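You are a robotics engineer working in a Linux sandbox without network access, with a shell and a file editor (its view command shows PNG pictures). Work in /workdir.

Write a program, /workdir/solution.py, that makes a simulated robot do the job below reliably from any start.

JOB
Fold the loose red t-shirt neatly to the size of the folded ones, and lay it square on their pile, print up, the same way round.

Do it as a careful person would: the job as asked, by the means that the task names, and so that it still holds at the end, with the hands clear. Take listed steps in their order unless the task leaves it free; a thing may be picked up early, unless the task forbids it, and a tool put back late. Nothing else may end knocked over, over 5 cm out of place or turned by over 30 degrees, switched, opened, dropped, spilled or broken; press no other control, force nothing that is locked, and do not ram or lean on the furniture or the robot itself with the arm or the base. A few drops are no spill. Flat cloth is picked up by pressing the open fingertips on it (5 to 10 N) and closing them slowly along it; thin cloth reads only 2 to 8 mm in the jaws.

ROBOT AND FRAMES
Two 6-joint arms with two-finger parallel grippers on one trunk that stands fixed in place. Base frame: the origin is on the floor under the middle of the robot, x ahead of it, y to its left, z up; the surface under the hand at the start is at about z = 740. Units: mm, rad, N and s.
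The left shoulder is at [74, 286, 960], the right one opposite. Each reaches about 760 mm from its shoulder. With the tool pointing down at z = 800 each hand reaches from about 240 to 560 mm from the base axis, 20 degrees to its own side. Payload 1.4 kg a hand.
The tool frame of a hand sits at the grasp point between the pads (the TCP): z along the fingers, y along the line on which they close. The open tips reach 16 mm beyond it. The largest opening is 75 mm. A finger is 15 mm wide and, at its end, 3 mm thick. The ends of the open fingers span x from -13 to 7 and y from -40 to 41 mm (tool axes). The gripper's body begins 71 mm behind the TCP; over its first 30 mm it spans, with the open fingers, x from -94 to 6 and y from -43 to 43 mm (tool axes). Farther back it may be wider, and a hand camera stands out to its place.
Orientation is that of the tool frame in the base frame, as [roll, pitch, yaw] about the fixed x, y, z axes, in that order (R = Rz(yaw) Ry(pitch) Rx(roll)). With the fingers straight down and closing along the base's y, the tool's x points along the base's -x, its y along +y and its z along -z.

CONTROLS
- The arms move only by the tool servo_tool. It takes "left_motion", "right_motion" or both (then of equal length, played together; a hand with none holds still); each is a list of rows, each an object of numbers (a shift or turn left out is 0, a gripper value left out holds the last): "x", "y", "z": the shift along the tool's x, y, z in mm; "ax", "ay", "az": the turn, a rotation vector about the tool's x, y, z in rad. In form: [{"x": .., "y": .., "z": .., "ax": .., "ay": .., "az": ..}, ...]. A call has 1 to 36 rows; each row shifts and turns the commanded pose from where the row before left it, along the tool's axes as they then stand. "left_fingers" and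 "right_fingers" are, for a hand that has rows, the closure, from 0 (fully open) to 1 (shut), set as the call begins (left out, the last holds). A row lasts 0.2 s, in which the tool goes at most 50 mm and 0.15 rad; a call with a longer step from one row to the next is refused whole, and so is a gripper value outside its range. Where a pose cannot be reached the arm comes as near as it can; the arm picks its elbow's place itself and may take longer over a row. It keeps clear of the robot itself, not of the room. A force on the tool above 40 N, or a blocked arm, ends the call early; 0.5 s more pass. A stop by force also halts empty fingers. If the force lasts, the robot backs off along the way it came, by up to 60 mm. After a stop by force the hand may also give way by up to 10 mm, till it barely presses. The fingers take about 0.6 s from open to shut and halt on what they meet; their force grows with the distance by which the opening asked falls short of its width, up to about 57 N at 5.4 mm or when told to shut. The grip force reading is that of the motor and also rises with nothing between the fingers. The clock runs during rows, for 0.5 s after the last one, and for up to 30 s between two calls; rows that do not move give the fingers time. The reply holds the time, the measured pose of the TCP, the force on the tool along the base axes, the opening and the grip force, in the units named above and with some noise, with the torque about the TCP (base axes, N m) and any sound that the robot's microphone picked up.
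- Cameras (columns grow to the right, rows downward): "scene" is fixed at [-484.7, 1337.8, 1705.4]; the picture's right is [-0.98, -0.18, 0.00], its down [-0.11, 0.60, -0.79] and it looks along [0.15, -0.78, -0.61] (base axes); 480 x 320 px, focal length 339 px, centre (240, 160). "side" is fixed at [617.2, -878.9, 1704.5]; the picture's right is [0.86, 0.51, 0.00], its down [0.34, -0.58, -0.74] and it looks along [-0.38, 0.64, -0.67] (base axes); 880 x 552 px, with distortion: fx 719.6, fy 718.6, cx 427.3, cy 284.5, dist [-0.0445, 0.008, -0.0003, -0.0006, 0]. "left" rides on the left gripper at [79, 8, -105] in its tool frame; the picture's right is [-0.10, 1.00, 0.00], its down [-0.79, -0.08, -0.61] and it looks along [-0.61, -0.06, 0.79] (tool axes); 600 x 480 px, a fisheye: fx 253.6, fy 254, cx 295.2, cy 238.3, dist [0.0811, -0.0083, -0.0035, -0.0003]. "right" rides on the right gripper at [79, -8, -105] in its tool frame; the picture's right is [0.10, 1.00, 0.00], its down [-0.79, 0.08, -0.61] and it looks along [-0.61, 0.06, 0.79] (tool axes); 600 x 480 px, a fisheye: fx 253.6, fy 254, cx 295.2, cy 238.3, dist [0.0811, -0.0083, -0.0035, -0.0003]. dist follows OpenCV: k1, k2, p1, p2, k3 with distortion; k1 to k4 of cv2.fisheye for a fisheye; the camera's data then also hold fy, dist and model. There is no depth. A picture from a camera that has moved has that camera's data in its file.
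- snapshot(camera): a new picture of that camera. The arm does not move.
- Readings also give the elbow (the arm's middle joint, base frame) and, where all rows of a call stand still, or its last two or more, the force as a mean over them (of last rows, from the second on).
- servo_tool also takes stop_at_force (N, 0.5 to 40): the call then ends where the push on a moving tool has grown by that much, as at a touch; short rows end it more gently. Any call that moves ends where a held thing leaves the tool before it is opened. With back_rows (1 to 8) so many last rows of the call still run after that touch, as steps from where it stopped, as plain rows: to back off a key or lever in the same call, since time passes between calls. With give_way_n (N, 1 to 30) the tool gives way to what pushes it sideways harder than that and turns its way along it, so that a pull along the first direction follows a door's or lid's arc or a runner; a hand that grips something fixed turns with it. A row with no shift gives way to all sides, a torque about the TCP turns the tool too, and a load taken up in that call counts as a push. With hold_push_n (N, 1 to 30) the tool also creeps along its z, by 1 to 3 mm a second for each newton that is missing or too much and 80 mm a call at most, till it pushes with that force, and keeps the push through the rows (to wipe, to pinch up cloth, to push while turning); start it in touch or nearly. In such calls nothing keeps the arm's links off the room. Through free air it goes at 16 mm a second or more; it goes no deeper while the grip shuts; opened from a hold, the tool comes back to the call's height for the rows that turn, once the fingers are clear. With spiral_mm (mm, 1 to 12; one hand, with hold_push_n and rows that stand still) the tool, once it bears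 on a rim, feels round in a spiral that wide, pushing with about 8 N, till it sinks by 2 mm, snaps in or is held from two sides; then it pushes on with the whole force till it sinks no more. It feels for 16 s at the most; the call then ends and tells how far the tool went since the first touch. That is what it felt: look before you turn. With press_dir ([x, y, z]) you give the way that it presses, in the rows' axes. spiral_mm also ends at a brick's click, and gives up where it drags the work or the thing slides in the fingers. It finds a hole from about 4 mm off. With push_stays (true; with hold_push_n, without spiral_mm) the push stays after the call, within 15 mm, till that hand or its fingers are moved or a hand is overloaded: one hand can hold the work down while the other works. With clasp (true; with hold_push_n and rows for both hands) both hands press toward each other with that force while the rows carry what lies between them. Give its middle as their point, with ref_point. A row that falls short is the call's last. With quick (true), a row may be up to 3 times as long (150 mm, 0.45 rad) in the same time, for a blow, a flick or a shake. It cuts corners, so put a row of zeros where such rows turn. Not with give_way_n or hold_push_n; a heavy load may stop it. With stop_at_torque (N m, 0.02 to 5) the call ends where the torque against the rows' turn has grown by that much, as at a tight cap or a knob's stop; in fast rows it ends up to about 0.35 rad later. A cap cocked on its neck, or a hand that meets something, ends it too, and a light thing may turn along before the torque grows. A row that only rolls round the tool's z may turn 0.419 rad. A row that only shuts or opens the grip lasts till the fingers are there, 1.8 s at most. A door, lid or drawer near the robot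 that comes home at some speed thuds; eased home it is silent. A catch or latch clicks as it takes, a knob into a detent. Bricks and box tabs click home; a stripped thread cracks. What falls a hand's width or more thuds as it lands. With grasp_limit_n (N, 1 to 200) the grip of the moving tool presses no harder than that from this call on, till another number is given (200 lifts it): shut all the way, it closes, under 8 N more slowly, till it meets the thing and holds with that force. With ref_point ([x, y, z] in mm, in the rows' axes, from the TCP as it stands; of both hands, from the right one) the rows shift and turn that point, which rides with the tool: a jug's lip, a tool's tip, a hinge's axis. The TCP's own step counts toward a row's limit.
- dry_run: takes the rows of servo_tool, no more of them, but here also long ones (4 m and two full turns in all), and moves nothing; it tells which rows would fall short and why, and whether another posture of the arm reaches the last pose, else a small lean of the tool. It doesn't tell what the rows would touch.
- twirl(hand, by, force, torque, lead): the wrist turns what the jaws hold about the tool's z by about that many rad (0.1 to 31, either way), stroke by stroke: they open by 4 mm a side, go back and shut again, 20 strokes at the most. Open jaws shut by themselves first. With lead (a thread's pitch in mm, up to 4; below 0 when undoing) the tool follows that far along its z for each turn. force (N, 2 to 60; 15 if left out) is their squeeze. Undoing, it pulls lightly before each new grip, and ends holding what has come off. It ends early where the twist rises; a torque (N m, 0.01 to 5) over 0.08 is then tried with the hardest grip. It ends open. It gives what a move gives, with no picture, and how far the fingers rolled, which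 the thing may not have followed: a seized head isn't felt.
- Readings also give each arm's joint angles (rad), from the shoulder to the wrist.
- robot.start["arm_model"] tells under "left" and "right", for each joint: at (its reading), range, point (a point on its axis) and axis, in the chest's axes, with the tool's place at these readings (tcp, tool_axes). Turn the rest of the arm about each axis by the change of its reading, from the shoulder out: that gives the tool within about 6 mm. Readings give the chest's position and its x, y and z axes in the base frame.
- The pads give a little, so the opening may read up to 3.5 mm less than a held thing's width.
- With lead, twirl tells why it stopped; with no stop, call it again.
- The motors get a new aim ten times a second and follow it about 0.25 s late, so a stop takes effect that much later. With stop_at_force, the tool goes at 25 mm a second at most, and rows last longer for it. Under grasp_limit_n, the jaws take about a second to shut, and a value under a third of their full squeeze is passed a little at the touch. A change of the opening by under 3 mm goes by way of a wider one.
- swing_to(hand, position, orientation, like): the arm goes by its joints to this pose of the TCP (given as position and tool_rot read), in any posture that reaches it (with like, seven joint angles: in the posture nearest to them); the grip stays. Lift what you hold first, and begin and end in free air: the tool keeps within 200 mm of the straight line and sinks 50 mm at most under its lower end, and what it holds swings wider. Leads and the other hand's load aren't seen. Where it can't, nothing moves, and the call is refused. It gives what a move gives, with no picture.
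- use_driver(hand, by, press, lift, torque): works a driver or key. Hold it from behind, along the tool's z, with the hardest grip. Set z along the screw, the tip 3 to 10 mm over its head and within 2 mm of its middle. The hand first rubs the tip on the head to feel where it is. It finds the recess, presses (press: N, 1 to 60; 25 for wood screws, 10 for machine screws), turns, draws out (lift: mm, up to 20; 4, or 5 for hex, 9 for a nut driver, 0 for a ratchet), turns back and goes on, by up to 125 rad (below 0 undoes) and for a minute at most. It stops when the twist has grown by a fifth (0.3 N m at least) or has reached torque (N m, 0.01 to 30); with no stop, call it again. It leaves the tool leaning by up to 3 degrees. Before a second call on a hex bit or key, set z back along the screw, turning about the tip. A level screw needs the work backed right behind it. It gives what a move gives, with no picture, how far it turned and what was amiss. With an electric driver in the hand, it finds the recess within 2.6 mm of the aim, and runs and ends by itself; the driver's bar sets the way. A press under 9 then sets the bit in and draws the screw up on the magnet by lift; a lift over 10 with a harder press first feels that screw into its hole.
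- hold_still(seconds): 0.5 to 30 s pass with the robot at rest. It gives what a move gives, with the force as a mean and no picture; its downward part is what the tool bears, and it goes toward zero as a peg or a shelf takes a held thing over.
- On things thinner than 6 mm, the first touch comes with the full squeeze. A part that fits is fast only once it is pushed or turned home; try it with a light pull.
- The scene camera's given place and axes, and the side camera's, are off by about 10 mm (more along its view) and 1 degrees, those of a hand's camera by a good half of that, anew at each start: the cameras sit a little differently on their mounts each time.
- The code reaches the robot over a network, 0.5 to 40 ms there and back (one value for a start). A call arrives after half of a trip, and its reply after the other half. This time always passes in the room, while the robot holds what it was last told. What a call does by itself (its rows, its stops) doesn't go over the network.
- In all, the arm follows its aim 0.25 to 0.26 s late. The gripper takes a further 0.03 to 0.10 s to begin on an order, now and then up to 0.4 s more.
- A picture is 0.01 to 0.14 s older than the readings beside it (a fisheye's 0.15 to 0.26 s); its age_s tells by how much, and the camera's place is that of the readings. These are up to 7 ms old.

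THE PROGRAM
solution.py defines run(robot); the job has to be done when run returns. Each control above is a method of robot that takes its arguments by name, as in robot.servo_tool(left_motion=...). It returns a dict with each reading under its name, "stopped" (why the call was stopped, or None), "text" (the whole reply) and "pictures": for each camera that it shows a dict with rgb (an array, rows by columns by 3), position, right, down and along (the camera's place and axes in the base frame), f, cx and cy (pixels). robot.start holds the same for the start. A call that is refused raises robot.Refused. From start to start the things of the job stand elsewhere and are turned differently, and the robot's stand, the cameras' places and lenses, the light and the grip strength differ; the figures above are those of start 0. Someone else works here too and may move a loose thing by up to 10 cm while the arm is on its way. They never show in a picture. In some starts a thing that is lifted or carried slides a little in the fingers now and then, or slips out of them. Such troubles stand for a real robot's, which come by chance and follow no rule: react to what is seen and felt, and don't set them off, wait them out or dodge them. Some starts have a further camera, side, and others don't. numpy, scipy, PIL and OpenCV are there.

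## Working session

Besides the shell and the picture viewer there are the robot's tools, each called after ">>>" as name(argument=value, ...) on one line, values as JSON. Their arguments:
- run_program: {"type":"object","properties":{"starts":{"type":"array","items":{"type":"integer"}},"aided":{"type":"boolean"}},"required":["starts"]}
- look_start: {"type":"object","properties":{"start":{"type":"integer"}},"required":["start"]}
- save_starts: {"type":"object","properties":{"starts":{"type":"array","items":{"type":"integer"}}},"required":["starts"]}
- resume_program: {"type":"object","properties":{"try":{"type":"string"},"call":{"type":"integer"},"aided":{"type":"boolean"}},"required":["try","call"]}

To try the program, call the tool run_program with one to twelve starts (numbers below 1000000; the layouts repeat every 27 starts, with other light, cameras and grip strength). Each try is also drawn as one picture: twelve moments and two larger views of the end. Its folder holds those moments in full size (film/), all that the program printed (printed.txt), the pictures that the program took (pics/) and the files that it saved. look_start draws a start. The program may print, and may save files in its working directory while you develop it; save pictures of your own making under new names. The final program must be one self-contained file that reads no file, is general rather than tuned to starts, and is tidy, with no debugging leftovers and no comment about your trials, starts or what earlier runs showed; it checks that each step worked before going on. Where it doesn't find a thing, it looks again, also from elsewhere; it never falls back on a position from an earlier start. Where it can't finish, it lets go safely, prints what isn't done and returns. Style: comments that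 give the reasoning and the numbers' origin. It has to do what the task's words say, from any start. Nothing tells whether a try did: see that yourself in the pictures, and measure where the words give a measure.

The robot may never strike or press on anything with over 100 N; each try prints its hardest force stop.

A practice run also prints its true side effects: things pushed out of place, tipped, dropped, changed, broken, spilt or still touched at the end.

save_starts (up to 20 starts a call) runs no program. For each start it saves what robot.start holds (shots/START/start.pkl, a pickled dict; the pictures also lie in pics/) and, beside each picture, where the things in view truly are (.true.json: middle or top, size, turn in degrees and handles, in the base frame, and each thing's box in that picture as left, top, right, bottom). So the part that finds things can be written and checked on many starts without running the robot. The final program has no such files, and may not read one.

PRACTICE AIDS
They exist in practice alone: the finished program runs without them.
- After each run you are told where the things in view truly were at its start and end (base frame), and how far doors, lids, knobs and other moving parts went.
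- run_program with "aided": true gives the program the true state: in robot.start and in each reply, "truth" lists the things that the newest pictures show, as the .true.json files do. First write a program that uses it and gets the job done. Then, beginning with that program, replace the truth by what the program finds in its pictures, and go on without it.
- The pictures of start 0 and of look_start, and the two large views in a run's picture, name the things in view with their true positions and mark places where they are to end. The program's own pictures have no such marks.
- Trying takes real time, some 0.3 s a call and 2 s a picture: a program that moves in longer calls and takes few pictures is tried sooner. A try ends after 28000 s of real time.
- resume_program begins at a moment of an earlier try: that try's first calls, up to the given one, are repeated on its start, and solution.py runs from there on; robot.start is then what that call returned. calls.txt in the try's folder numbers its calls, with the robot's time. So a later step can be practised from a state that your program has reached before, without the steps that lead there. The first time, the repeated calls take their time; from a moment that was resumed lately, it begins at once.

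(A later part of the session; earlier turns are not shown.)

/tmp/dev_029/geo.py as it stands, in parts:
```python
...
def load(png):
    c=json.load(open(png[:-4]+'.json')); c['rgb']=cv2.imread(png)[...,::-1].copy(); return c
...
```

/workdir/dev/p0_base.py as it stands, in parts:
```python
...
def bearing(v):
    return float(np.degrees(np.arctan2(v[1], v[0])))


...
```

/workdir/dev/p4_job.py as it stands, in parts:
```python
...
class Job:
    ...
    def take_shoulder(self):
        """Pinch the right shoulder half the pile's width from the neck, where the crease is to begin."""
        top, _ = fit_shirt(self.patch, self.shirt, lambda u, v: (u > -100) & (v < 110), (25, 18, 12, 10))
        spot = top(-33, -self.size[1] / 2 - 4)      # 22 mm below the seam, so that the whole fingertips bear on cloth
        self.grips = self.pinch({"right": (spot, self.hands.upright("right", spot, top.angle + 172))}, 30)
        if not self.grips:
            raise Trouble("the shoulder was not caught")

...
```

```bash
cd /workdir; cat dev/p0_base.py dev/p2_motion.py dev/p5_run.py; cat /tmp/t.py; cat /tmp/t2.py
```

```text
"""Fold the loose t-shirt and lay it on the pile of folded ones.

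The shirt lies print up, and has to end with its sides folded behind and print and collar on top:
  1. Both hands take it along the line of its right crease, lift it and lay it down on its face.
     The right side falls in behind, and a folded-over sleeve falls open.
  2. They fold the other side in by its cuff and hem.
  3. They turn the strip collar first to the robot, and roll the shoulders over onto the hem.
  4. The right hand draws the packet onto the pile by a corner.
Everything is measured with the hand cameras, which are first calibrated on the shirt itself.
Lengths are in mm; angles are in degrees, except for joint angles and rotation vectors.
"""
import time
from contextlib import contextmanager, suppress

import cv2
import numpy as np
from scipy.spatial import ConvexHull, cKDTree
from scipy.spatial.transform import Rotation

HANDS = ("left", "right")
SIDE = {"left": 1.0, "right": -1.0}     # sign of each arm's y
TABLE = 740.0                           # height of the table top
TIP = np.array([-3.0, 0.0, 16.0])       # middle between the ends of the fingers, in tool axes
OPEN = 75.0                             # largest opening of the jaws
UP = np.array([0.0, 0.0, 1.0])


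# ---------------------------------------------------------------- geometry

def turn(vector):
    return cv2.Rodrigues(np.asarray(vector, float))[0]


def turn_of(R):
    return Rotation.from_matrix(R).as_rotvec()


def unit(v):
    v = np.asarray(v, float)
    return v / np.maximum(np.linalg.norm(v, axis=-1, keepdims=True), 1e-9)


def heading(degrees):
    return np.array([np.cos(np.radians(degrees)), np.sin(np.radians(degrees))])


def bearing(v):
    return float(np.degrees(np.arctan2(v[1], v[0])))


def wrap(degrees):
    return (degrees + 180.0) % 360.0 - 180.0


def at(xy, height):
    return np.array([xy[0], xy[1], TABLE + height], float)


def down(yaw=0.0, tilt=0.0):
    """Fingers down and closing across the yaw; tilt swings their ends toward the yaw."""
    return turn(UP * np.radians(yaw)) @ turn([0, -np.radians(tilt), 0]) @ np.diag([-1.0, 1.0, -1.0])


def lean(R, toward, degrees):
    """R with the fingers' ends swung toward a level direction."""
    return turn(np.cross(unit([toward[0], toward[1], 0.0]), UP) * np.radians(degrees)) @ R


def blend(a, b, t):
    """The pose a share t of the way from a to b."""
    return a[0] + (b[0] - a[0]) * t, a[1] @ turn(turn_of(a[1].T @ b[1]) * t)


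class Frame:
    """Level axes: u along the angle, v to its left."""

    def __init__(self, origin, angle):
        self.origin, self.angle = np.array(origin, float), float(angle)
        self.u, self.v = heading(angle), heading(angle + 90)

    def __call__(self, u, v):
        return self.origin + np.multiply.outer(u, self.u) + np.multiply.outer(v, self.v)

    def local(self, points):
        return (np.asarray(points)[..., :2] - self.origin) @ np.array([self.u, self.v]).T


# ---------------------------------------------------------------- the arms' geometry

class Arm:
    """One arm's kinematics, with the errors of its joint readings and of its camera's mount."""

    # Expected size of the errors: six joint zeros (rad), sag of the three pitch joints
    # (rad per N m), turn (rad) and shift (mm) of the camera on the hand, shift (mm) of the whole arm.
    SPREAD = np.r_[[0.008] * 3, [0.04] * 3, [0.002] * 3, [0.012] * 3, [4.0] * 3, [8.0] * 3]

    def __init__(self, model, chest):
        self.used = used = [i for i, axis in enumerate(model["axis"]) if np.any(axis)]
        self.q0 = np.array(model["at"])[used]
        self.axis = unit(np.array(model["axis"])[used])
        self.point = P = np.array(model["point"])[used] + chest
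        self.range = np.array(model["range"])[used]
        self.tcp, self.R0 = np.array(model["tcp"]) + chest, np.array(model["tool_axes"]).T
        self.base = P[0, :2]
        wrist = P[5] + self.axis[5] * ((P[4] - P[5]) @ self.axis[5])    # where the last two axes meet
        self.wrist = self.R0.T @ (wrist - self.tcp)
        self.links = [np.linalg.norm(P[1, :2] - self.base), np.linalg.norm(P[2] - P[1]),
                      np.linalg.norm(P[3] - P[2]), np.linalg.norm(wrist - P[3])]
        self.bend0 = self.q0[3] - self.posture(self.tcp, self.R0)[1]
        self.error = np.zeros(len(self.SPREAD))
        self.table_blue = 0.05          # how blue the table looks to this hand's camera; its pictures raise it

    def chain(self, q):
        """TCP, tool axes, and every joint's point and axis at these angles."""
        R, t, points, axes = np.eye(3), np.zeros(3), [], []
        for axis, point, angle in zip(self.axis, self.point, q - self.q0):
            points.append(R @ point + t)
            axes.append(R @ axis)
            step = turn(axis * angle)
            t, R = t + R @ (point - step @ point), R @ step
        return R @ self.tcp + t, R @ self.R0, np.array(points), np.array(axes)

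    def angles(self, tcp, R, q):
        """The joint angles near q that give this pose."""
        for _ in range(12):
            p, Q, points, axes = self.chain(q)
            miss = np.r_[tcp - p, 200 * turn_of(R @ Q.T)]
            if np.abs(miss).max() < 0.5:
                break
            J = np.vstack([np.cross(axes, p - points).T, 200 * axes.T])
            q = q + np.clip(np.linalg.solve(J.T @ J + 20 * np.eye(6), J.T @ miss), -0.5, 0.5)
        return q

    def correction(self, q, error=None):
        """Shift of the TCP and turn of the hand from where they are read to where they are."""
        error = self.error if error is None else error
        p, R, points, axes = self.chain(q)
        # Rough masses (kg) of upper arm, forearm, wrist and hand; the fitted sag takes up their scale.
        masses = ((0.7, (points[1] + points[2]) / 2), (0.8, (points[2] + points[3]) / 2), (0.4, points[4]), (0.8, points[5]))
        torque = [sum(np.cross(c - points[j], -UP) @ axes[j] * m * 0.0098 for m, c in masses[j - 1:]) for j in (1, 2, 3)]
        p2, R2 = self.chain(q + error[:6] + np.r_[0, error[6:9] * torque, 0, 0])[:2]
        return p2 - p + error[15:], R2 @ R.T

    def posture(self, tcp, R):
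        """Shoulder-to-wrist span, wrist bend and hand roll that this pose asks for."""
        offset, upper, fore, last = self.links
        c = tcp + R @ self.wrist
        out = np.append(unit(c[:2] - self.base), 0.0)
        pitch = np.arctan2(R[:, 2] @ out, -R[2, 2])
        r = np.linalg.norm(c[:2] - self.base) - offset - last * np.sin(pitch)
        h = c[2] + last * np.cos(pitch) - self.point[1, 2]
        span = np.hypot(r, h)
        rise = np.arctan2(h, r) - np.arccos(np.clip((fore**2 + span**2 - upper**2) / (2 * fore * span), -1, 1))
        hinge = out * np.cos(pitch) + UP * np.sin(pitch)
        return span, rise - pitch, np.arctan2(hinge @ R[:, 1], -hinge @ R[:, 0])

    def lean_needed(self, tip, R):
        """Least outward lean (degrees) that keeps the elbow and the wrist off their limits."""
        for degrees in range(0, 80, 2):
            Q = lean(R, tip[:2] - self.base, degrees)
            span, bend, _ = self.posture(tip - Q @ TIP, Q)
            if span < self.links[1] + self.links[2] - 12 and abs(bend + self.bend0) < self.range[3, 1] - 0.05:
                return degrees
        return 80


# ---------------------------------------------------------------- moving the hands

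class Trouble(Exception):
    """A step did not work."""


class Hands:
    """Moves of both arms. A pose is (point between the fingers' ends, tool axes), as they truly stand."""

    HOVER = 14.0        # height over the cloth's support from which a hand feels its way down
    TRAVEL = 75.0       # height of the fingertips on the way; the tape gun is 58 mm high
    SQUEEZE = 25        # N; holds the shirt's weight many times over

    def __init__(self, robot):
        self.robot, self.reading = robot, dict(robot.start)
        chest = np.array(robot.start["chest position"])
        self.arms = {hand: Arm(robot.start["arm_model"][hand], chest) for hand in HANDS}
        self.sent, self.aim = {}, {}        # the commanded pose as the robot reckons it, and in truth
        for hand in HANDS:
            self.adopt(hand, self.read(hand))

    def angles(self, hand):
        return np.array(self.reading[hand + "_joint angles"])[self.arms[hand].used]

    def read(self, hand):
        return np.array(self.reading[hand + "_position"], float), Rotation.from_euler("xyz", self.reading[hand + "_tool_rot"]).as_matrix()

    def corrected(self, hand, pose):
        shift, rotation = self.arms[hand].correction(self.angles(hand))
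        return pose[0] + shift + rotation @ pose[1] @ TIP, rotation @ pose[1]

    def tip(self, hand):
        return self.corrected(hand, self.read(hand))[0]

    def holds(self, hand):
        """Shut jaws read under 1 mm when empty."""
        return 1.0 < self.reading[hand + "_finger_gap"] < 20

    def adopt(self, hand, sent):
        self.sent[hand], self.aim[hand] = sent, self.corrected(hand, sent)

    def believe(self, hand, tip):
        """Take the command to stand at this point: pressing moves it by an amount that is not told."""
        self.adopt(hand, (self.sent[hand][0] + tip - self.aim[hand][0], self.sent[hand][1]))

    def servo(self, rows, gap, options):
        arguments = dict(options)
        for hand in rows:
            arguments[hand + "_motion"] = [dict(zip(("x", "y", "z", "ax", "ay", "az"), map(float, row))) for row in rows[hand]]
            opening = gap.get(hand) if isinstance(gap, dict) else gap
            if opening is not None:
                arguments[hand + "_fingers"] = float(1 - opening / OPEN)
        try:
            self.reading.update(self.robot.servo_tool(**arguments))
            why = self.reading["stopped"] or ("out of reach" in self.reading["text"] and "out of reach")
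        except self.robot.Refused as refusal:
            why = str(refusal)
        if why:
            for hand in rows:
                self.adopt(hand, self.read(hand))
            raise Trouble("a move was cut short: %s" % why)

    def stay(self, hands, rows=1, gap=None, **options):
        self.servo({hand: np.zeros((rows, 6)) for hand in hands}, gap, options)

    def commands(self, hand, path):
        """The poses to command for a path: leaned outward where reach asks for it, with the arm's errors undone."""
        arm, index = self.arms[hand], np.arange(len(path))
        leans, poses = np.zeros(len(path)), path
        for _ in range(2):      # the joints' limits hold for the poses as read, which the first round finds
            leans += [arm.lean_needed(tip, R) for tip, R in poses]
            leans = (leans - 4 * np.abs(index - index[:, None])).max(1)     # eased in and out over the neighbours
            q, poses = self.angles(hand), []
            for (tip, R), degrees in zip(path, leans):
                R = lean(R, tip[:2] - arm.base, degrees)
                q = arm.angles(tip - R @ TIP, R, q)
                shift, rotation = arm.correction(q)
                poses.append((tip - shift + (rotation.T @ R - R) @ TIP, rotation.T @ R))
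        return [self.sent[hand]] + [(tip - R @ TIP, R) for tip, R in poses]

    def follow(self, paths, gap=None, step=46.0, **options):
        """Take the hands along their paths, in step with each other, at most step mm a row."""
        count = max(len(path) for path in paths.values())
        paths = {hand: self.commands(hand, path + path[-1:] * (count - len(path))) for hand, path in paths.items()}
        cost = np.max([[max(np.linalg.norm(b[0] - a[0]) / step, np.linalg.norm(turn_of(a[1].T @ b[1])) / 0.14, 1e-3)
                        for a, b in zip(path, path[1:])] for path in paths.values()], 0)
        total = np.r_[0, np.cumsum(cost)]
        marks = np.interp(np.linspace(0, total[-1], int(np.ceil(total[-1])) + 1)[1:], total, np.arange(count + 1))
        for first in range(0, len(marks), 36):
            rows = {hand: [] for hand in paths}
            for hand, path in paths.items():
                for mark in marks[first:first + 36]:
                    i = min(int(mark), count - 1)
                    (p0, R0), (p1, R1) = self.sent[hand], blend(path[i], path[i + 1], mark - i)
                    rows[hand].append(np.r_[R0.T @ (p1 - p0), turn_of(R0.T @ R1)])
                    self.sent[hand] = p1, R1
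            self.servo(rows, gap, options)
        for hand in paths:
            self.adopt(hand, self.sent[hand])

    def move(self, goals, **options):
        """Straight moves through a list of poses for each hand; axes left out stay as they are."""
        paths = {}
        for hand, poses in goals.items():
            paths[hand], last = [], self.aim[hand]
            for tip, R in poses:
                pose = np.array(tip, float), last[1] if R is None else R
                paths[hand] += [blend(last, pose, t) for t in (0.25, 0.5, 0.75, 1.0)]
                last = pose
        self.follow(paths, **options)

    def travel(self, goals, gap=None, clear=0.0):
        """Go to poses by way of a height that clears everything on the table."""
        level = TABLE + clear + self.TRAVEL
        raised = lambda tip: np.r_[tip[:2], max(tip[2], level)]
        self.move({hand: [(raised(self.aim[hand][0]), None), (raised(tip), R), (tip, R)] for hand, (tip, R) in goals.items()}, gap=gap)

    def settle(self, goals, within=2.5):
        """Joint friction leaves a hand some millimetres off: command the rest."""
        for _ in range(3):
            misses = {hand: tip - self.tip(hand) for hand, tip in goals.items()}
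            if max(np.abs(miss * [1, 1, 0.6]).max() for miss in misses.values()) < within:
                break
            self.follow({hand: [(self.aim[hand][0] + 0.85 * miss, self.aim[hand][1])] for hand, miss in misses.items()})

    def upright(self, hand, xy, yaw, height=0.0):
        """The steepest tool that reaches a spot with both fingertips level, closing as nearly across yaw as may be."""
        arm = self.arms[hand]
        outward = bearing(xy - arm.base)
        off = wrap(yaw - outward)
        if abs(off) > 110:      # the hand rolls 118 degrees either way, and the jaws are alike turned half round
            off = wrap(off + 180)
        for share in (1.0, 0.8, 0.6, 0.4, 0.2, 0.0):
            for tilt in range(0, 42 if share < 0.5 else 26, 2):
                R = down(outward + off * share, tilt if abs(off * share) < 90 else -tilt)
                if not any(arm.lean_needed(at(xy, height + z), R) for z in (-15, 30)):
                    return R
        raise Trouble("the %s hand does not reach %s" % (hand, np.round(xy)))

    def touch(self, spots, gap, force, height=0.0):
        """Set the fingertips down on spots (hand: point, axes) and press."""
        self.travel({hand: (at(xy, height + self.HOVER + 3), R) for hand, (xy, R) in spots.items()}, gap, height)
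        self.settle({hand: at(xy, height + self.HOVER) for hand, (xy, R) in spots.items()})
        self.stay(spots, 8, hold_push_n=force)

    def lift_off(self, hands, by):
        """End a press and rise; the command then lies about 10 mm under the cloth."""
        for hand in hands:
            self.believe(hand, np.r_[self.aim[hand][0][:2], self.tip(hand)[2] - 10])
        self.move({hand: [(self.aim[hand][0] + UP * (by + 10), None)] for hand in hands}, step=25)
        for hand in hands:
            self.believe(hand, self.tip(hand) + UP * 3)

    def pinch(self, spots, gap, force=5, height=0.0):
        """Pinch up the cloth at spots. Returns the hands that hold nothing."""
        self.touch(spots, gap, force, height)
        self.stay(spots, gap=0, hold_push_n=force, grasp_limit_n=self.SQUEEZE)
        self.lift_off(spots, 12)
        return [hand for hand in spots if not self.holds(hand)]

    def wipe(self, track, force, stops=(0.2, 0.55, 1.0), step=20.0):
        """Slide pressing hands along track(t), t from 0 to 1, making up at each stop what they lag."""
        lead = {hand: self.aim[hand][0][:2] - xy for hand, (xy, R) in track(0.0).items()}
        lag = {hand: xy - self.tip(hand)[:2] for hand, (xy, R) in track(0.0).items()}
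        for t0, t1 in zip((0.0,) + stops, stops):
            paths = {hand: [] for hand in lead}
            for share in np.linspace(0, 1, 6)[1:]:
                for hand, (xy, R) in track(t0 + (t1 - t0) * share).items():
                    paths[hand].append((np.r_[xy + lead[hand] + lag[hand] * min(1, 2 * share), self.aim[hand][0][2]], R))
            self.follow(paths, step=step, hold_push_n=force)
            for hand, (xy, R) in track(t1).items():
                lead[hand], lag[hand] = lead[hand] + lag[hand], xy - self.tip(hand)[:2]

    def look(self, hands=HANDS):
        time.sleep(0.4)     # a picture is up to 0.26 s old, and the arm has to be at rest in it
        views = []
        for hand in hands:
            self.reading.update(self.robot.snapshot(camera=hand))
            views.append(View(hand, self.arms[hand], self.reading["pictures"][hand], self.reading))
        return views


def run(robot):
    job = Job(robot)
    steps = (("find the shirt and the pile", job.survey, 3),
             ("fold in the first side", job.first_fold, 4),
             ("fold in the second side", job.second_fold, 4),
             ("fold the shirt across", job.cross_fold, 3),
             ("lay it on the pile", job.put_on_pile, 3),
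             ("have it lie square on the pile", job.inspect, 1))
    for done, (_, step, tries) in enumerate(steps):
        reason = job.attempt(step, tries)
        if reason:
            print("Not done: %s (%s)." % (", ".join(name for name, _, _ in steps[done:]), reason))
            return
    print("Done: %s." % job.report)
import sys; sys.path.insert(0,'/workdir/dev')
from treach import *
for run in ('029_start47','029_start77'):
  for step in ('bring_near','take_shoulder','take_hem','turn_over','second_fold','cross_fold','put_on_pile'):
    L=pickle.load(open(f'/workdir/runs/{run}/log.pkl','rb'))['saved']; S=L[step]; F=Fake(S); J=F.job; H=J.hands; F.Refused=KeyError
    nxt={'bring_near':'take_shoulder','turn_over':'second_fold','second_fold':'turn_strip','cross_fold':'put_on_pile'}.get(step,step)
    m.SPY[:]=[type('X',(),dict(cams=[],n=0,layout=0,truth={}))]; m.PEEK=False
    m.Hands.look=lambda s,h=0:[]; m.Job.find_pile=lambda s,n:None; m.Job.held=lambda s,h:None; m.Hands.holds=lambda s,h:True; H.reading['left_finger_gap']=3.3
    m.Job.approach=lambda s,spots,g,c:spots
    m.Job.see=lambda s,n:setattr(s,'patch',m.restore(F,L[nxt]).patch)
    m.note=lambda *a:None
    getattr(J,step)(); print(run,step,'worst %.2f'%F.worst,[H.tip(h).round() for h in m.HANDS],[L[nxt]['aim'][h][0].round() for h in m.HANDS] if 0 else '')
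import sys; sys.path.insert(0,'/workdir/dev')
from treach import *
for run in ('029_start77','029_start47'):
    L=pickle.load(open(f'/workdir/runs/{run}/log.pkl','rb'))['saved']; F=Fake(L['turn_over'],True); J=F.job; H=J.hands; F.Refused=KeyError
    m.SPY[:]=[type('X',(),dict(cams=[],n=0,layout=0,truth={}))]; m.PEEK=False
    m.Job.held=lambda s,h:None; m.Job.see=lambda s,n:setattr(s,'patch',m.restore(F,L['second_fold']).patch); m.note=lambda *a:None
    print(H.arms['left'].range.T); J.turn_over()
```

```bash
cd /workdir; sed -i 's/self.hands.upright("right", spot, top.angle + 172)/self.hands.upright("right", spot, top.angle - 8)/' dev/p4_job.py; grep -n "top.angle" dev/p4_job.py; python3 dev/mk.py; python3 /tmp/t.py 2>&1 | tail -20; cat dev/dbg.py; cat dev/mk.py dev/final.sh
```

```text
192:        self.grips = self.pinch({"right": (spot, self.hands.upright("right", spot, top.angle - 8))}, 30)
029_start47 bring_near worst 0.11 [array([556., 139., 789.]), array([ 457., -169.,  785.])] 
029_start47 take_shoulder worst 0.23 [array([ 380.,  220., 1039.]), array([ 514., -187.,  777.])] 
029_start47 take_hem worst 0.26 [array([277., 107., 778.]), array([ 512., -188.,  751.])] 
029_start47 turn_over worst 0.06 [array([610., 192., 754.]), array([ 610., -192.,  753.])] 
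029_start47 second_fold worst 0.25 [array([513., 205., 758.]), array([ 581., -119.,  756.])] 
029_start47 cross_fold worst 0.15 [array([652., 108., 755.]), array([681., -64., 753.])] 
029_start47 put_on_pile worst 0.24 [array([ 380.,  220., 1039.]), array([ 417., -499.,  825.])] 
029_start77 bring_near worst 0.13 [array([605., 103., 790.]), array([ 506., -204.,  790.])] 
029_start77 take_shoulder worst 0.25 [array([ 380.,  220., 1040.]), array([ 559., -230.,  778.])] 
029_start77 take_hem worst 0.32 [array([322.,  45., 778.]), array([ 558., -230.,  752.])] 
029_start77 turn_over worst -0.02 [array([648., 184., 754.]), array([ 648., -184.,  754.])] 
029_start77 second_fold worst 0.24 [array([533., 201., 758.]), array([ 613., -115.,  758.])] 
029_start77 cross_fold worst 0.29 [array([665., 114., 755.]), array([704., -44., 755.])] 
029_start77 put_on_pile worst 0.07 [array([ 380.,  220., 1040.]), array([ 325., -632.,  827.])] 


# ================================================================ development only
import pickle, base64, sys, traceback, zlib
np.set_printoptions(suppress=True, linewidth=200, precision=1)
_T = []
def note(*a):
    if not _T: _T.append(open('trace.txt', 'w'))
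    print(*a, file=_T[0]); _T[0].flush()
NECKS={0:(601,24),1:(672,46),2:(650,-153),3:(647,0),4:(649,78),5:(691,38),6:(590,-37),7:(566,-78),8:(624,140),9:(591,68),10:(700,-25),11:(722,11),12:(611,-126),13:(621,103),14:(631,94),15:(629,55),16:(678,95),17:(621,-5),18:(656,71),19:(660,46),20:(645,42),21:(601,62),22:(603,75),23:(769,-117),24:(644,77),25:(695,86),26:(629,97)}
class Spy:
    def __init__(s, r): s.r = r; s.start = r.start; s.Refused = r.Refused; s.n = 0; s.step = ''; s.truth = {}; s.t0 = time.time(); s.job = None; s.k = 0; s.views = []; s.keep(r.start)
    def keep(s, o):
        for t in o.get('truth', []): s.truth[t['name'] + ('2' if 'folded' in t['name'] and t['centre'][2] < 760 else '')] = t
    def servo_tool(s, **a):
        o = s.r.servo_tool(**a); s.n += 1; s.keep(o); H = s.job.hands; H.reading.update(o)
        f = sys._getframe(1); who = []
        while f and f.f_code.co_name != 'run': who.append(f.f_code.co_name); f = f.f_back
        line = f"{s.n:3d} t={o['clock']:5.1f} r={time.time()-s.t0:4.0f} {'.'.join(w for w in who[::-1] if w not in ('servo','follow','move','attempt','first_fold','wrapped'))}"
        for h in HANDS:
            if h + '_motion' in a:
                line += f" | {h[0]} n{len(a[h+'_motion'])} {(H.tip(h)-[0,0,TABLE]).round().astype(int)} off{(H.read(h)[0]-H.sent[h][0]).round().astype(int)} F{np.round(o[h+'_force']).astype(int)} g{o[h+'_finger_gap']}"
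        note(line, o['stopped'] or '', *[l for l in o['text'].split('\n') if 'reach' in l or 'short' in l])
        return o
    def snapshot(s, camera):
        o = s.r.snapshot(camera=camera); s.n += 1; s.keep(o); return o
    def __getattr__(s, k): return getattr(s.r, k)
def ortho(v, h, X, Y):
    cells = np.stack(np.meshgrid(X, Y, [TABLE + h], indexing='ij'), -1)[:, :, 0]
    px = v.project(cells).astype(np.float32); free = cv2.remap(v.unhidden().astype(np.float32), px, None, cv2.INTER_LINEAR) > .99
    d = np.linalg.norm(cells - v.position, axis=-1)
    return cv2.remap(v.rgb, px, None, cv2.INTER_CUBIC), np.where(free, d / (v.position[2] - TABLE) * d, 1e9)
def record(views, tag):
    s = SPY[0]; s.k += 1
    s.views.append((s.k, s.step, tag, s.n, [dict(v.__dict__, red=None, blue=None, light=None, rgb=cv2.imencode('.png', v.rgb)[1], lens={k: x for k, x in v.lens.items() if k != 'rgb'}, arm=None, error=v.arm.error.copy()) for v in views], dict(s.truth)))
_look = Hands.look
def look(self, hands=HANDS):
    views = _look(self, hands); record(views, 'look'); return views
Hands.look = look
def spy_side():
    s = SPY[0]
    if 'side' in s.cams: s.snapshot('side'); note('    side picture, call', s.n)
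def peek(H, hands): H.look(list(hands))
_stay = Hands.stay
def stay(self, hands, rows=1, gap=None, **o):
    if PEEK and gap is not None: peek(self, hands)
    _stay(self, hands, rows, gap, **o)
    if PEEK and gap: peek(self, hands); spy_side()
Hands.stay = stay
SPY = []; V = {}
def logged(name):
    f = globals()[name]
    def g(*a, **k):
        r = f(*a, **k); who = sys._getframe(1).f_code.co_name
        show = lambda x: '%s %.1f' % (x.origin.round(), x.angle) if isinstance(x, Frame) else ' '.join(map(show, x)) if isinstance(x, tuple) else str(np.round(x, 1)) if x is not None else 'None'
        if who[0] != '<' and who != 'packet_in': note('    %s@%s' % (name, who), show(a[2]) if name == 'drift' else '', show(r))
        return r
    globals()[name] = g
for _n in ('fit_shirt', 'find_shirt', 'drift', 'rectangle', 'packet_in', 'straight_edge', 'calibrate'): logged(_n)
def _init(self, *a): Exception.__init__(self, *a); note('    TROUBLE', *a)
Trouble.__init__ = _init
STEPS = dict(survey=3, first_fold=4, second_fold=4, cross_fold=3, put_on_pile=3, inspect=1)
def state(job):
    pack = lambda x: ('F', x.origin, x.angle) if isinstance(x, Frame) else ('P', x.__dict__) if isinstance(x, Patch) else ('x', x)
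    H = job.hands
    return dict(job={k: pack(x) for k, x in job.__dict__.items() if k != 'hands'}, sent=dict(H.sent), aim=dict(H.aim), arms={h: dict(H.arms[h].__dict__) for h in HANDS},
                reading={k: x for k, x in H.reading.items() if k not in ('pictures', 'truth')}, n=SPY[0].n, cams=SPY[0].cams, layout=SPY[0].layout, truth=dict(SPY[0].truth))
def restore(robot, S):
    job = Job.__new__(Job); H = job.hands = Hands.__new__(Hands); H.robot = robot; H.sent = S['sent']; H.aim = S['aim']; H.reading = S['reading']; H.arms = {}
    for h in HANDS: H.arms[h] = Arm.__new__(Arm); H.arms[h].__dict__.update(S['arms'][h])
    for k, x in S['job'].items():
        if x[0] == 'P': p = Patch.__new__(Patch); p.__dict__.update(x[1])
        setattr(job, k, Frame(*x[1:]) if x[0] == 'F' else p if x[0] == 'P' else x[1])
    return job
SUB = ['bring_near', 'take_shoulder', 'open_hem', 'take_hem', 'turn_over']; saved = {}
def wrap_sub(name):
    f = getattr(Job, name)
    def wrapped(self):
        saved[name] = state(self); note('  --', name, 'after call', SPY[0].n); return f(self)
    wrapped.__name__ = name; setattr(Job, name, wrapped)
for _n in SUB: wrap_sub(_n)
def run(robot):
    s = Spy(robot); SPY[:] = [s]; steps = list(STEPS)
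    if robot.start.get('clock', 1) > 0.5 or 'arm_model' not in robot.start:
        here = np.r_[robot.start.get('left_position', [0]*3), robot.start.get('right_position', [0]*3)]; now = robot.start.get('clock', 0)
        step, S = min(pickle.loads(zlib.decompress(base64.b64decode(CHECKPOINTS))), key=lambda c: np.abs(np.r_[c[1]['reading']['left_position'], c[1]['reading']['right_position']] - here).sum() + abs(c[1]['reading']['clock'] - now))
        job = restore(s, S); s.n = S['n']; s.cams = S['cams']; s.layout = S['layout']; s.truth = dict(S['truth'], **s.truth); steps = SUB[SUB.index(step):] + steps[2:] if step in SUB else steps[steps.index(step):]; note('resumed', step, s.layout, list(robot.start), here, S['reading']['left_position'])
    else:
        job = Job(s); s.cams = list(robot.start['pictures']); T = s.truth.get('red t-shirt')
        s.layout = min(NECKS, key=lambda k: np.hypot(*(np.array(NECKS[k]) - T['neck'][:2]))) if T else -1
    s.job = job; V.update(VARIANTS.get(s.layout, {})); note('layout', s.layout, V)
    try:
        for step in steps:
            s.step = step; saved[step] = state(job); note('==', step, 'after call', s.n)
            why = job.attempt(getattr(job, step), STEPS[step]); spy_side()
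            if why: print('FAILED', step, repr(why)); note('FAILED', repr(why)); break
            note('   ', {k: (x.origin.round().tolist(), round(x.angle, 1)) if isinstance(x, Frame) else np.round(x, 1).tolist() for k, x in job.__dict__.items() if isinstance(x, (Frame, float, tuple, np.ndarray)) or k == 'misfit' and step == 'survey'})
            T = s.truth.get('red t-shirt')
            if T: note('    TRUTH', *[(k, T.get(k)) for k in ('own_corners', 'neck', 'top_z', 'corners')])
            if step.replace('turn_over', 'first_fold') == V.get('until', UNTIL): break
        saved['end'] = state(job); print(job.report); note('    result', job.report)
    except Exception:
        print(s.step, traceback.format_exc()[-700:]); note(traceback.format_exc())
        try: job.hands.stay(HANDS, gap=40); job.look_from(CLOSER)
        except Exception: pass
    finally:
        pickle.dump(dict(saved=saved, views=s.views, arms={h: job.hands.arms[h].__dict__ for h in HANDS}), open('log.pkl', 'wb'))
# mk.py [run:step ...] : build the development solution, with checkpoints to resume from
import sys,pickle,base64,zlib,os
os.chdir('/workdir'); C=[]
for a in sys.argv[1:]:
    run,step=a.split(':'); step,_,as_=step.partition('='); S=pickle.load(open(f'runs/{run}/log.pkl','rb'))['saved'][step]; C.append((as_ or step,S)); print(run,step,'call',S['n'])
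src=''.join(open(f'dev/{f}.py').read() for f in('p0_base','p1_view','p2_motion','p3_shapes','p4_job','dbg','var'))
open('solution.py','w').write(src+'CHECKPOINTS=%r\n'%base64.b64encode(zlib.compress(pickle.dumps(C))))
#!/bin/bash
cd /workdir; cat dev/p0_base.py dev/p1_view.py dev/p2_motion.py dev/p3_shapes.py dev/p4_job.py dev/p5_run.py > solution.py; python3 -m pyflakes solution.py 2>/dev/null; wc -l solution.py
```

>>> run_program(starts=[29,46,27], aided=true)

```text
start 29: the program ran to its end; ended at 141 s after 137 calls; force stops 0; side effects: none; picture: runs/030_start29/film.png
truly, at the start (base frame, mm): red t-shirt middle [470.0, -81.0, 744.0], its own corners (two of the hem, then the upper outer ends) [[362.0, 167.0, 756.0], [407.0, -160.0, 749.0], [468.0, -349.0, 742.0], [549.0, -68.0, 748.0]], the middle of its top edge [650.0, -153.0, 742.0], 81% lying open; folded red t-shirt middle [389.0, -515.0, 771.0], turned -81.0 degrees; folded red t-shirt middle [400.0, -504.0, 750.0], turned -84.0 degrees; red tape gun middle [406.0, 335.0, 769.0], turned 0.0 degrees
truly, at the end (base frame, mm): red t-shirt middle [248.0, -152.0, 770.0], its own corners (two of the hem, then the upper outer ends) [[267.0, -16.0, 742.0], [256.0, -47.0, 753.0], [207.0, -217.0, 741.0], [264.0, -191.0, 741.0]], the middle of its top edge [300.0, -213.0, 772.0], 21% lying open; folded red t-shirt middle [389.0, -515.0, 771.0], turned -81.0 degrees; folded red t-shirt middle [400.0, -504.0, 750.0], turned -84.0 degrees; red tape gun middle [406.0, 335.0, 769.0], turned 0.0 degrees; brown carton right bottom flap middle [310.0, 515.0, 744.0], turned to -0.0 degrees (shut 90.0, open 0.0); brown carton right wall middle [387.0, 515.0, 744.0], turned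 to 2.0 degrees (shut 90.0, open 0.0); brown carton back bottom flap middle [306.0, 550.0, 751.0], turned to 0.0 degrees (shut 90.0, open 0.0); brown carton back wall middle [387.0, 550.0, 751.0], turned to 178.0 degrees (shut 90.0, open 0.0); brown carton back top flap middle [468.0, 550.0, 751.0], turned to 0.0 degrees (shut 90.0, open 0.0); brown carton front bottom flap middle [306.0, 690.0, 742.0], turned to 0.0 degrees (shut 90.0, open 0.0)
truly, parts that move: brown carton right bottom flap turns from 90 (shut) to 0 (open) degrees: -0 at the start, -0 to -0 on the way, -0 at the end; brown carton right wall turns from 90 (shut) to 0 (open) degrees: 2 at the start, 2 to 2 on the way, 2 at the end; brown carton back bottom flap turns from 90 (shut) to 0 (open) degrees: 0 at the start, 0 to 0 on the way, 0 at the end; brown carton back wall turns from 90 (shut) to 0 (open) degrees: 178 at the start, 178 to 178 on the way, 178 at the end; brown carton back top flap turns from 90 (shut) to 0 (open) degrees: 0 at the start, 0 to 0 on the way, 0 at the end; brown carton right top flap turns from 90 (shut) to 0 (open) degrees: -0 at the start, -0 to -0 on the way, -0 at the end; brown carton front bottom flap turns from 90 (shut) to 0 (open) degrees: 0 at the start, 0 to 0 on the way, 0 at the end
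Letting go early: a move was cut short: out of reach.
FAILED first_fold Trouble('the shirt is not wholly to be seen')

start 46: the program ran to its end; ended at 124 s after 112 calls; force stops 0; side effects: none; picture: runs/030_start46/film.png
truly, at the start (base frame, mm): red t-shirt middle [475.0, 102.0, 744.0], its own corners (two of the hem, then the upper outer ends) [[345.0, 340.0, 756.0], [419.0, 18.0, 749.0], [497.0, -165.0, 743.0], [552.0, 122.0, 749.0]], the middle of its top edge [661.0, 46.0, 742.0], 82% lying open; folded red t-shirt middle [467.0, -352.0, 771.0], turned -101.0 degrees; folded red t-shirt middle [477.0, -354.0, 750.0], turned -103.0 degrees; red tape gun middle [406.0, 485.0, 769.0], turned 0.0 degrees
truly, at the end (base frame, mm): red t-shirt middle [271.0, -122.0, 772.0], its own corners (two of the hem, then the upper outer ends) [[290.0, 5.0, 742.0], [256.0, -16.0, 760.0], [233.0, -179.0, 779.0], [267.0, -177.0, 741.0]], the middle of its top edge [292.0, -188.0, 783.0], 18% lying open; folded red t-shirt middle [467.0, -352.0, 771.0], turned -101.0 degrees; folded red t-shirt middle [477.0, -354.0, 750.0], turned -103.0 degrees; red tape gun middle [406.0, 485.0, 769.0], turned 0.0 degrees
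truly, parts that move: brown carton back bottom flap turns from 90 (shut) to 0 (open) degrees: 0 at the start, 0 to 0 on the way, 0 at the end; brown carton back wall turns from 90 (shut) to 0 (open) degrees: 178 at the start, 178 to 178 on the way, 178 at the end; brown carton right bottom flap turns from 90 (shut) to 0 (open) degrees: -0 at the start, -0 to -0 on the way, -0 at the end; brown carton right wall turns from 90 (shut) to 0 (open) degrees: 2 at the start, 2 to 2 on the way, 2 at the end; brown carton right top flap turns from 90 (shut) to 0 (open) degrees: -0 at the start, -0 to -0 on the way, -0 at the end; brown carton back top flap turns from 90 (shut) to 0 (open) degrees: 0 at the start, 0 to 0 on the way, 0 at the end
Letting go early: a move was cut short: out of reach.
FAILED first_fold Trouble('the shirt did not come to lie flat on its face')

start 27: the program ran to its end; ended at 217 s after 162 calls; force stops 0; side effects: none; picture: runs/030_start27/film.png
truly, at the start (base frame, mm): red t-shirt middle [416.0, -30.0, 744.0], its own corners (two of the hem, then the upper outer ends) [[177.0, 99.0, 756.0], [415.0, -132.0, 749.0], [579.0, -242.0, 743.0], [469.0, 28.0, 748.0]], the middle of its top edge [601.0, 24.0, 742.0], 82% lying open; folded red t-shirt middle [400.0, -462.0, 771.0], turned -73.0 degrees; folded red t-shirt middle [409.0, -451.0, 750.0], turned -75.0 degrees; red tape gun middle [356.0, 385.0, 769.0], turned 0.0 degrees
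truly, at the end (base frame, mm): red t-shirt middle [397.0, -471.0, 793.0], its own corners (two of the hem, then the upper outer ends) [[491.0, -426.0, 794.0], [494.0, -463.0, 798.0], [415.0, -411.0, 796.0], [453.0, -487.0, 794.0]], the middle of its top edge [486.0, -439.0, 799.0], 26% lying open; folded red t-shirt middle [400.0, -462.0, 771.0], turned -73.0 degrees; folded red t-shirt middle [409.0, -451.0, 750.0], turned -75.0 degrees; red tape gun middle [356.0, 385.0, 769.0], turned 0.0 degrees
truly, parts that move: brown carton right wall turns from 90 (shut) to 0 (open) degrees: 2 at the start, 2 to 2 on the way, 2 at the end; brown carton right bottom flap turns from 90 (shut) to 0 (open) degrees: -0 at the start, -0 to -0 on the way, -0 at the end; brown carton right top flap turns from 90 (shut) to 0 (open) degrees: -0 at the start, -0 to -0 on the way, -0 at the end; brown carton back wall turns from 90 (shut) to 0 (open) degrees: 178 at the start, 178 to 178 on the way, 178 at the end; brown carton back bottom flap turns from 90 (shut) to 0 (open) degrees: 0 at the start, 0 to 0 on the way, 0 at the end; brown carton back top flap turns from 90 (shut) to 0 (open) degrees: 0 at the start, 0 to 0 on the way, 0 at the end
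the shirt measures 214 x 196 mm on a pile of 223 x 190 mm, is turned by -0 degrees and reaches 14 mm beyond the pile
```

```bash
cd /workdir; grep -n -B12 -A8 "out of reach" runs/030_start29/trace.txt | cut -c1-330 | head -70; grep -n -B6 -A4 "out of reach" runs/030_start46/trace.txt | cut -c1-400 | head -50
```

```text
58-  -- take_hem after call 69
59-    straight_edge@take_hem  [273.  79.] 133.2
60-    straight_edge@take_hem  [281. -47.] -137.0
61- 70 t= 80.4 r= 291 take_hem.pinch.approach.travel | l n5 [276  46  79] off[1 0 4] F[0 0 1] g45.7 
62-    drift@approach [275.7  45.4] [-1.1 -1. ]
63- 72 t= 81.8 r= 301 take_hem.pinch.pinch.touch.travel | l n2 [277  44  22] off[ 2 -1  6] F[ 0 -1  1] g45.7 
64- 73 t= 82.5 r= 305 take_hem.pinch.pinch.touch.settle | l n1 [276  44  14] off[ 3 -1  5] F[0 0 1] g45.7 
65- 74 t= 84.7 r= 317 take_hem.pinch.pinch.touch.stay.stay | l n8 [277  43   3] off[ 4 -2 -6] F[0 0 6] g45.7 
66- 75 t= 87.9 r= 342 take_hem.pinch.pinch.stay.stay | l n1 [276  42   3] off[ 3 -2 -6] F[0 0 8] g3.4 
67- 76 t= 88.6 r= 349 take_hem.pinch.pinch.lift_off | l n1 [274  45   6] off[ 1  0 -8] F[ 0 -1  0] g3.4 
68-  -- turn_over after call 76
69- 77 t= 89.5 r= 356 turn_over | l n2 [271  49  54] off[-1  2 -5] F[ 2  0 -1] g3.4 | r n2 [ 504 -232   50] off[ -7  -2 -10] F[ 0  0 -1] g3.4 
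70: 78 t= 92.6 r= 382 turn_over | l n13 [236 180 350] off[ 12  -4 -22] F[ 0  0 -1] g3.4 | r n13 [ 260 -184  353] off[ 35   1 -19] F[ 1 -1  0] g3.2  right hand out of reach, approached as far as the arm can: row 12 (row 12: joint 6 at its end (1 is at the shoulder); short by 8.0 mm and 0.017 rad)
71:    TROUBLE a move was cut short: out of reach
72- 79 t= 95.6 r= 408 turn_over.__exit__.carrying.let_go | l n12 [262 135 110] off[ 25 -42  40] F[-1 -6  5] g3.4 
73- 80 t= 96.9 r= 420 turn_over.__exit__.carrying.let_go.stay.stay | l n1 [241 177  82] off[ 5 -3 12] F[1 0 1] g30.4 
74: 81 t= 98.4 r= 438 turn_over.__exit__.carrying.let_go | r n12 [ 254 -184  243] off[ -5   1 174] F[1 0 1] g3.2  right hand out of reach, approached as far as the arm can: row 5 (row 5: joint 6 at its end (1 is at the shoulder); short by 12.0 mm and 0.0 rad)
75:    TROUBLE a move was cut short: out of reach
76- 82 t= 99.3 r= 449 turn_over.__exit__.carrying.let_go.stay.stay | r n1 [ 253 -184  243] off[0 0 0] F[1 0 1] g30.2 
77- 83 t=100.3 r= 458 turn_over.__exit__.carrying.let_go | l n2 [238 210 131] off[2 5 1] F[-1  0 -1] g30.4 
78- 84 t=101.0 r= 462 turn_over.__exit__.carrying.let_go | r n1 [ 257 -209  242] off[ 3  0 -1] F[1 0 1] g30.2 
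79- 85 t=105.4 r= 466 turn_over.see.look_from.travel | l n19 [378 223 307] off[-2  3  8] F[-2  0 -1] g30.4 | r n19 [ 381 -224  300] off[ 1 -4  0] F[-1  0 -2] g30.2 
80- 88 t=107.1 r= 472 turn_over.see.look_from.travel | l n3 [335 292 350] off[-1  2  5] F[ 0 -1  1] g30.4 | r n3 [ 341 -294  343] off[ 6 -4 -2] F[1 0 1] g30.2 
81- 91 t=109.4 r= 478 turn_over.see.look_from.travel | l n5 [349 420 353] off[-1  0  8] F[ 0  0 -2] g30.4 | r n5 [ 350 -420  341] off[ 0 -1 -4] F[-1  1 -2] g30.2 
82-    TROUBLE the shirt is not wholly to be seen
83- 94 t=110.8 r= 483 let_go.stay.stay | l n1 [349 420 353] off[-1  0  9] F[-1 -1 -1] g30.4 
63- 72 t= 83.2 r= 313 take_hem.pinch.pinch.touch.settle | l n1 [284 136  15] off[ 9 -1  6] F[0 0 1] g46.4 
64- 73 t= 85.4 r= 327 take_hem.pinch.pinch.touch.stay.stay | l n8 [284 136   2] off[ 9 -1 -8] F[0 0 7] g46.4 
65- 74 t= 88.9 r= 357 take_hem.pinch.pinch.stay.stay | l n1 [283 135   1] off[ 9 -1 -8] F[0 0 8] g3.6 
66- 75 t= 89.6 r= 365 take_hem.pinch.pinch.lift_off | l n1 [280 138   9] off[ 5  1 -4] F[ 1 -1 -1] g3.6 
67-  -- turn_over after call 75
68- 76 t= 90.6 r= 372 turn_over | l n2 [281 139  57] off[ 0  1 -3] F[-1  0 -2] g3.6 | r n2 [ 512 -156   44] off[-10   1 -15] F[0 1 0] g3.6 
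69: 77 t= 93.6 r= 401 turn_over | l n13 [234 200 351] off[  9  -8 -20] F[ 0  0 -1] g3.4 | r n13 [ 263 -171  343] off[ 39   5 -29] F[0 0 2] g3.6  right hand out of reach, approached as far as the arm can: row 12 (row 12: joint 6 at its end (1 is at the shoulder); short by 12.0 mm and 0.035 rad)
70:    TROUBLE a move was cut short: out of reach
71- 78 t= 96.6 r= 428 turn_over.__exit__.carrying.let_go | l n12 [266 169 103] off[ 31 -29  29] F[ 0 -6  4] g3.4 
72- 79 t= 97.5 r= 440 turn_over.__exit__.carrying.let_go.stay.stay | l n1 [243 203  77] off[8 3 7] F[ 0 -1  1] g30.4 
73- 80 t=100.2 r= 465 turn_over.__exit__.carrying.let_go | r n11 [ 261 -169   76] off[-2  1  7] F[0 1 0] g3.4 
74- 81 t=101.2 r= 473 turn_over.__exit__.carrying.let_go.stay.stay | r n1 [ 260 -170   74] off[-3  0  5] F[ 0 -1  0] g30.4 
```

```bash
cd /workdir; cat > /tmp/t3.py <<'E'
import sys,glob; sys.path.insert(0,'/workdir/dev')
from treach import *
for f in sorted(glob.glob('/workdir/runs/0[23]*/log.pkl')):
    L=pickle.load(open(f,'rb'))['saved']
    if 'turn_over' not in L: continue
    S=L['turn_over']; print(f[14:-8],*[(h,S['aim'][h][0].round(),round(m.bearing(-S['aim'][h][1][:2,0])),np.round(S['reading'][h+'_joint angles'],2)[[0,5,6]] ) for h in m.HANDS])
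print(S['arms']['right']['range'].T)
E
python3 /tmp/t3.py; grep -n -A12 "def take_shoulder" /tmp/dev_029/p4_job.py; cat dev/treach.py
```

```text
023_start22 ('left', array([278., 122., 752.]), -52, array([ 0.71,  1.57, -0.23])) ('right', array([ 510., -174.,  752.]), 118, array([ 0.36,  1.54, -1.75]))
023_start9 ('left', array([308., 106., 751.]), -56, array([ 0.7 ,  1.58, -0.26])) ('right', array([ 508., -184.,  752.]), 118, array([ 0.35,  1.55, -1.73]))
025_start20 ('left', array([276., 143., 752.]), -55, array([ 0.63,  1.53, -0.24])) ('right', array([ 513., -183.,  751.]), 119, array([ 0.31,  1.52, -1.69]))
025_start21 ('left', array([270., 204., 754.]), -53, array([ 0.5 ,  1.56, -0.46])) ('right', array([ 509., -112.,  752.]), 119, array([ 0.48,  1.55, -1.64]))
025_start9 ('left', array([287., 132., 751.]), -55, array([ 0.68,  1.58, -0.26])) ('right', array([ 512., -185.,  752.]), 118, array([ 0.34,  1.55, -1.74]))
028_start16 ('left', array([280., 174., 755.]), -53, array([ 0.59,  1.6 , -0.37])) ('right', array([ 507., -123.,  752.]), 118, array([ 0.46,  1.56, -1.52]))
028_start20 ('left', array([278., 114., 749.]), -53, array([ 0.7 ,  1.54, -0.14])) ('right', array([ 511., -187.,  751.]), 119, array([ 0.3 ,  1.51, -1.7 ]))
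029_start43 ('left', array([284., 180., 756.]), -54, array([ 0.57,  1.59, -0.41])) ('right', array([ 508., -122.,  752.]), 117, array([ 0.46,  1.56, -1.52]))
029_start47 ('left', array([273., 108., 748.]), -51, array([ 0.72,  1.54, -0.1 ])) ('right', array([ 512., -188.,  751.]), 119, array([ 0.3 ,  1.51, -1.71]))
029_start77 ('left', array([319.,  44., 749.]), -49, array([ 0.8 ,  1.58, -0.08])) ('right', array([ 558., -230.,  752.]), -61, array([0.05, 1.56, 1.11]))
030_start27 ('left', array([266.,  88., 751.]), -49, array([ 0.8 ,  1.54, -0.06])) ('right', array([ 512., -189.,  752.]), -61, array([0.14, 1.52, 1.15]))
030_start29 ('left', array([274.,  45., 749.]), -49, array([0.88, 1.56, 0.01])) ('right', array([ 510., -227.,  752.]), -62, array([0.07, 1.57, 1.16]))
030_start46 ('left', array([280., 138., 752.]), -51, array([ 0.66,  1.57, -0.21])) ('right', array([ 519., -154.,  752.]), -60, array([0.22, 1.54, 1.31]))
[[-2.58 -1.54  0.03 -1.54  0.03 -2.06]
 [ 3.02  2.06  3.05  1.54  3.11  2.06]]
170:    def take_shoulder(self):
171-        top, _ = fit_shirt(self.patch, self.shirt, lambda u, v: (u > -100) & (v < 110), (25, 18, 12, 10))
172-        spot = top(-33, -self.size[1] / 2 - V.get("out", 7))
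173-        self.grips = self.pinch({"right": (spot, self.hands.upright("right", spot, top.angle + 172))}, 30)
174-        if not self.grips:
175-            raise Trouble("the shoulder was not caught")
176-
177-    def open_hem(self):
178-        """Wipe the folded-over corner of the hem open while the right hand holds the shirt by its shoulder."""
179-        hands, shoulder, R = self.hands, self.grips["right"], self.hands.aim["right"][1]
180-        for wipes in range(4):
181-            low, patch = self.shirt, self.patch
182-            corner = low(HEM[0], -HEM[1])
import sys,pickle,importlib.util,numpy as np,os; os.chdir('/tmp')
sp=importlib.util.spec_from_file_location('m','/workdir/solution.py'); m=importlib.util.module_from_spec(sp); sp.loader.exec_module(m)
from scipy.spatial.transform import Rotation as Rot
np.set_printoptions(suppress=True,precision=2,linewidth=200)
class Fake:
    def __init__(s,S,verbose=False):
        s.verbose=verbose; s.job=m.restore(s,S); H=s.job.hands; s.H=H; s.p={h:list(H.sent[h]) for h in m.HANDS}; s.q={h:np.array(H.reading[h+'_joint angles']) for h in m.HANDS}; s.worst=9
    def servo_tool(s,**a):
        for h in s.p:
            A=s.H.arms[h]
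            for i,r in enumerate(a.get(h+'_motion',[])):
                d=np.array([r[k] for k in 'xyz']); w=np.array([r[k] for k in('ax','ay','az')])
                s.p[h][0]=s.p[h][0]+s.p[h][1]@d; s.p[h][1]=s.p[h][1]@Rot.from_rotvec(w).as_matrix()
                q=s.q[h][A.used]=A.angles(*s.p[h],s.q[h][A.used]); margin=np.minimum(q-A.range[:,0],A.range[:,1]-q); s.worst=min(s.worst,margin.min())
                if s.verbose: print(h,i+1,s.p[h][0].round(),'q',q,'margin %.2f'%margin.min(),margin.argmin(),'tilt %.0f'%np.degrees(np.arccos(-s.p[h][1][2,2])),np.array(A.posture(*s.p[h])))
        o=dict(stopped=None,text='')
        for h,(p,R) in s.p.items(): o[h+'_position']=list(p); o[h+'_tool_rot']=list(Rot.from_matrix(R).as_euler('xyz')); o[h+'_joint angles']=s.q[h].copy()
        return o
if __name__=='__main__':
    S=pickle.load(open('/workdir/runs/025_start20/log.pkl','rb'))['saved']['put_on_pile']; F=Fake(S,True); m.Hands.look=lambda s,h=0:[]
    print(F.H.arms['right'].range,F.H.arms['right'].wrist,F.H.arms['right'].links); F.job.look_down(F.job.pile.origin)
```

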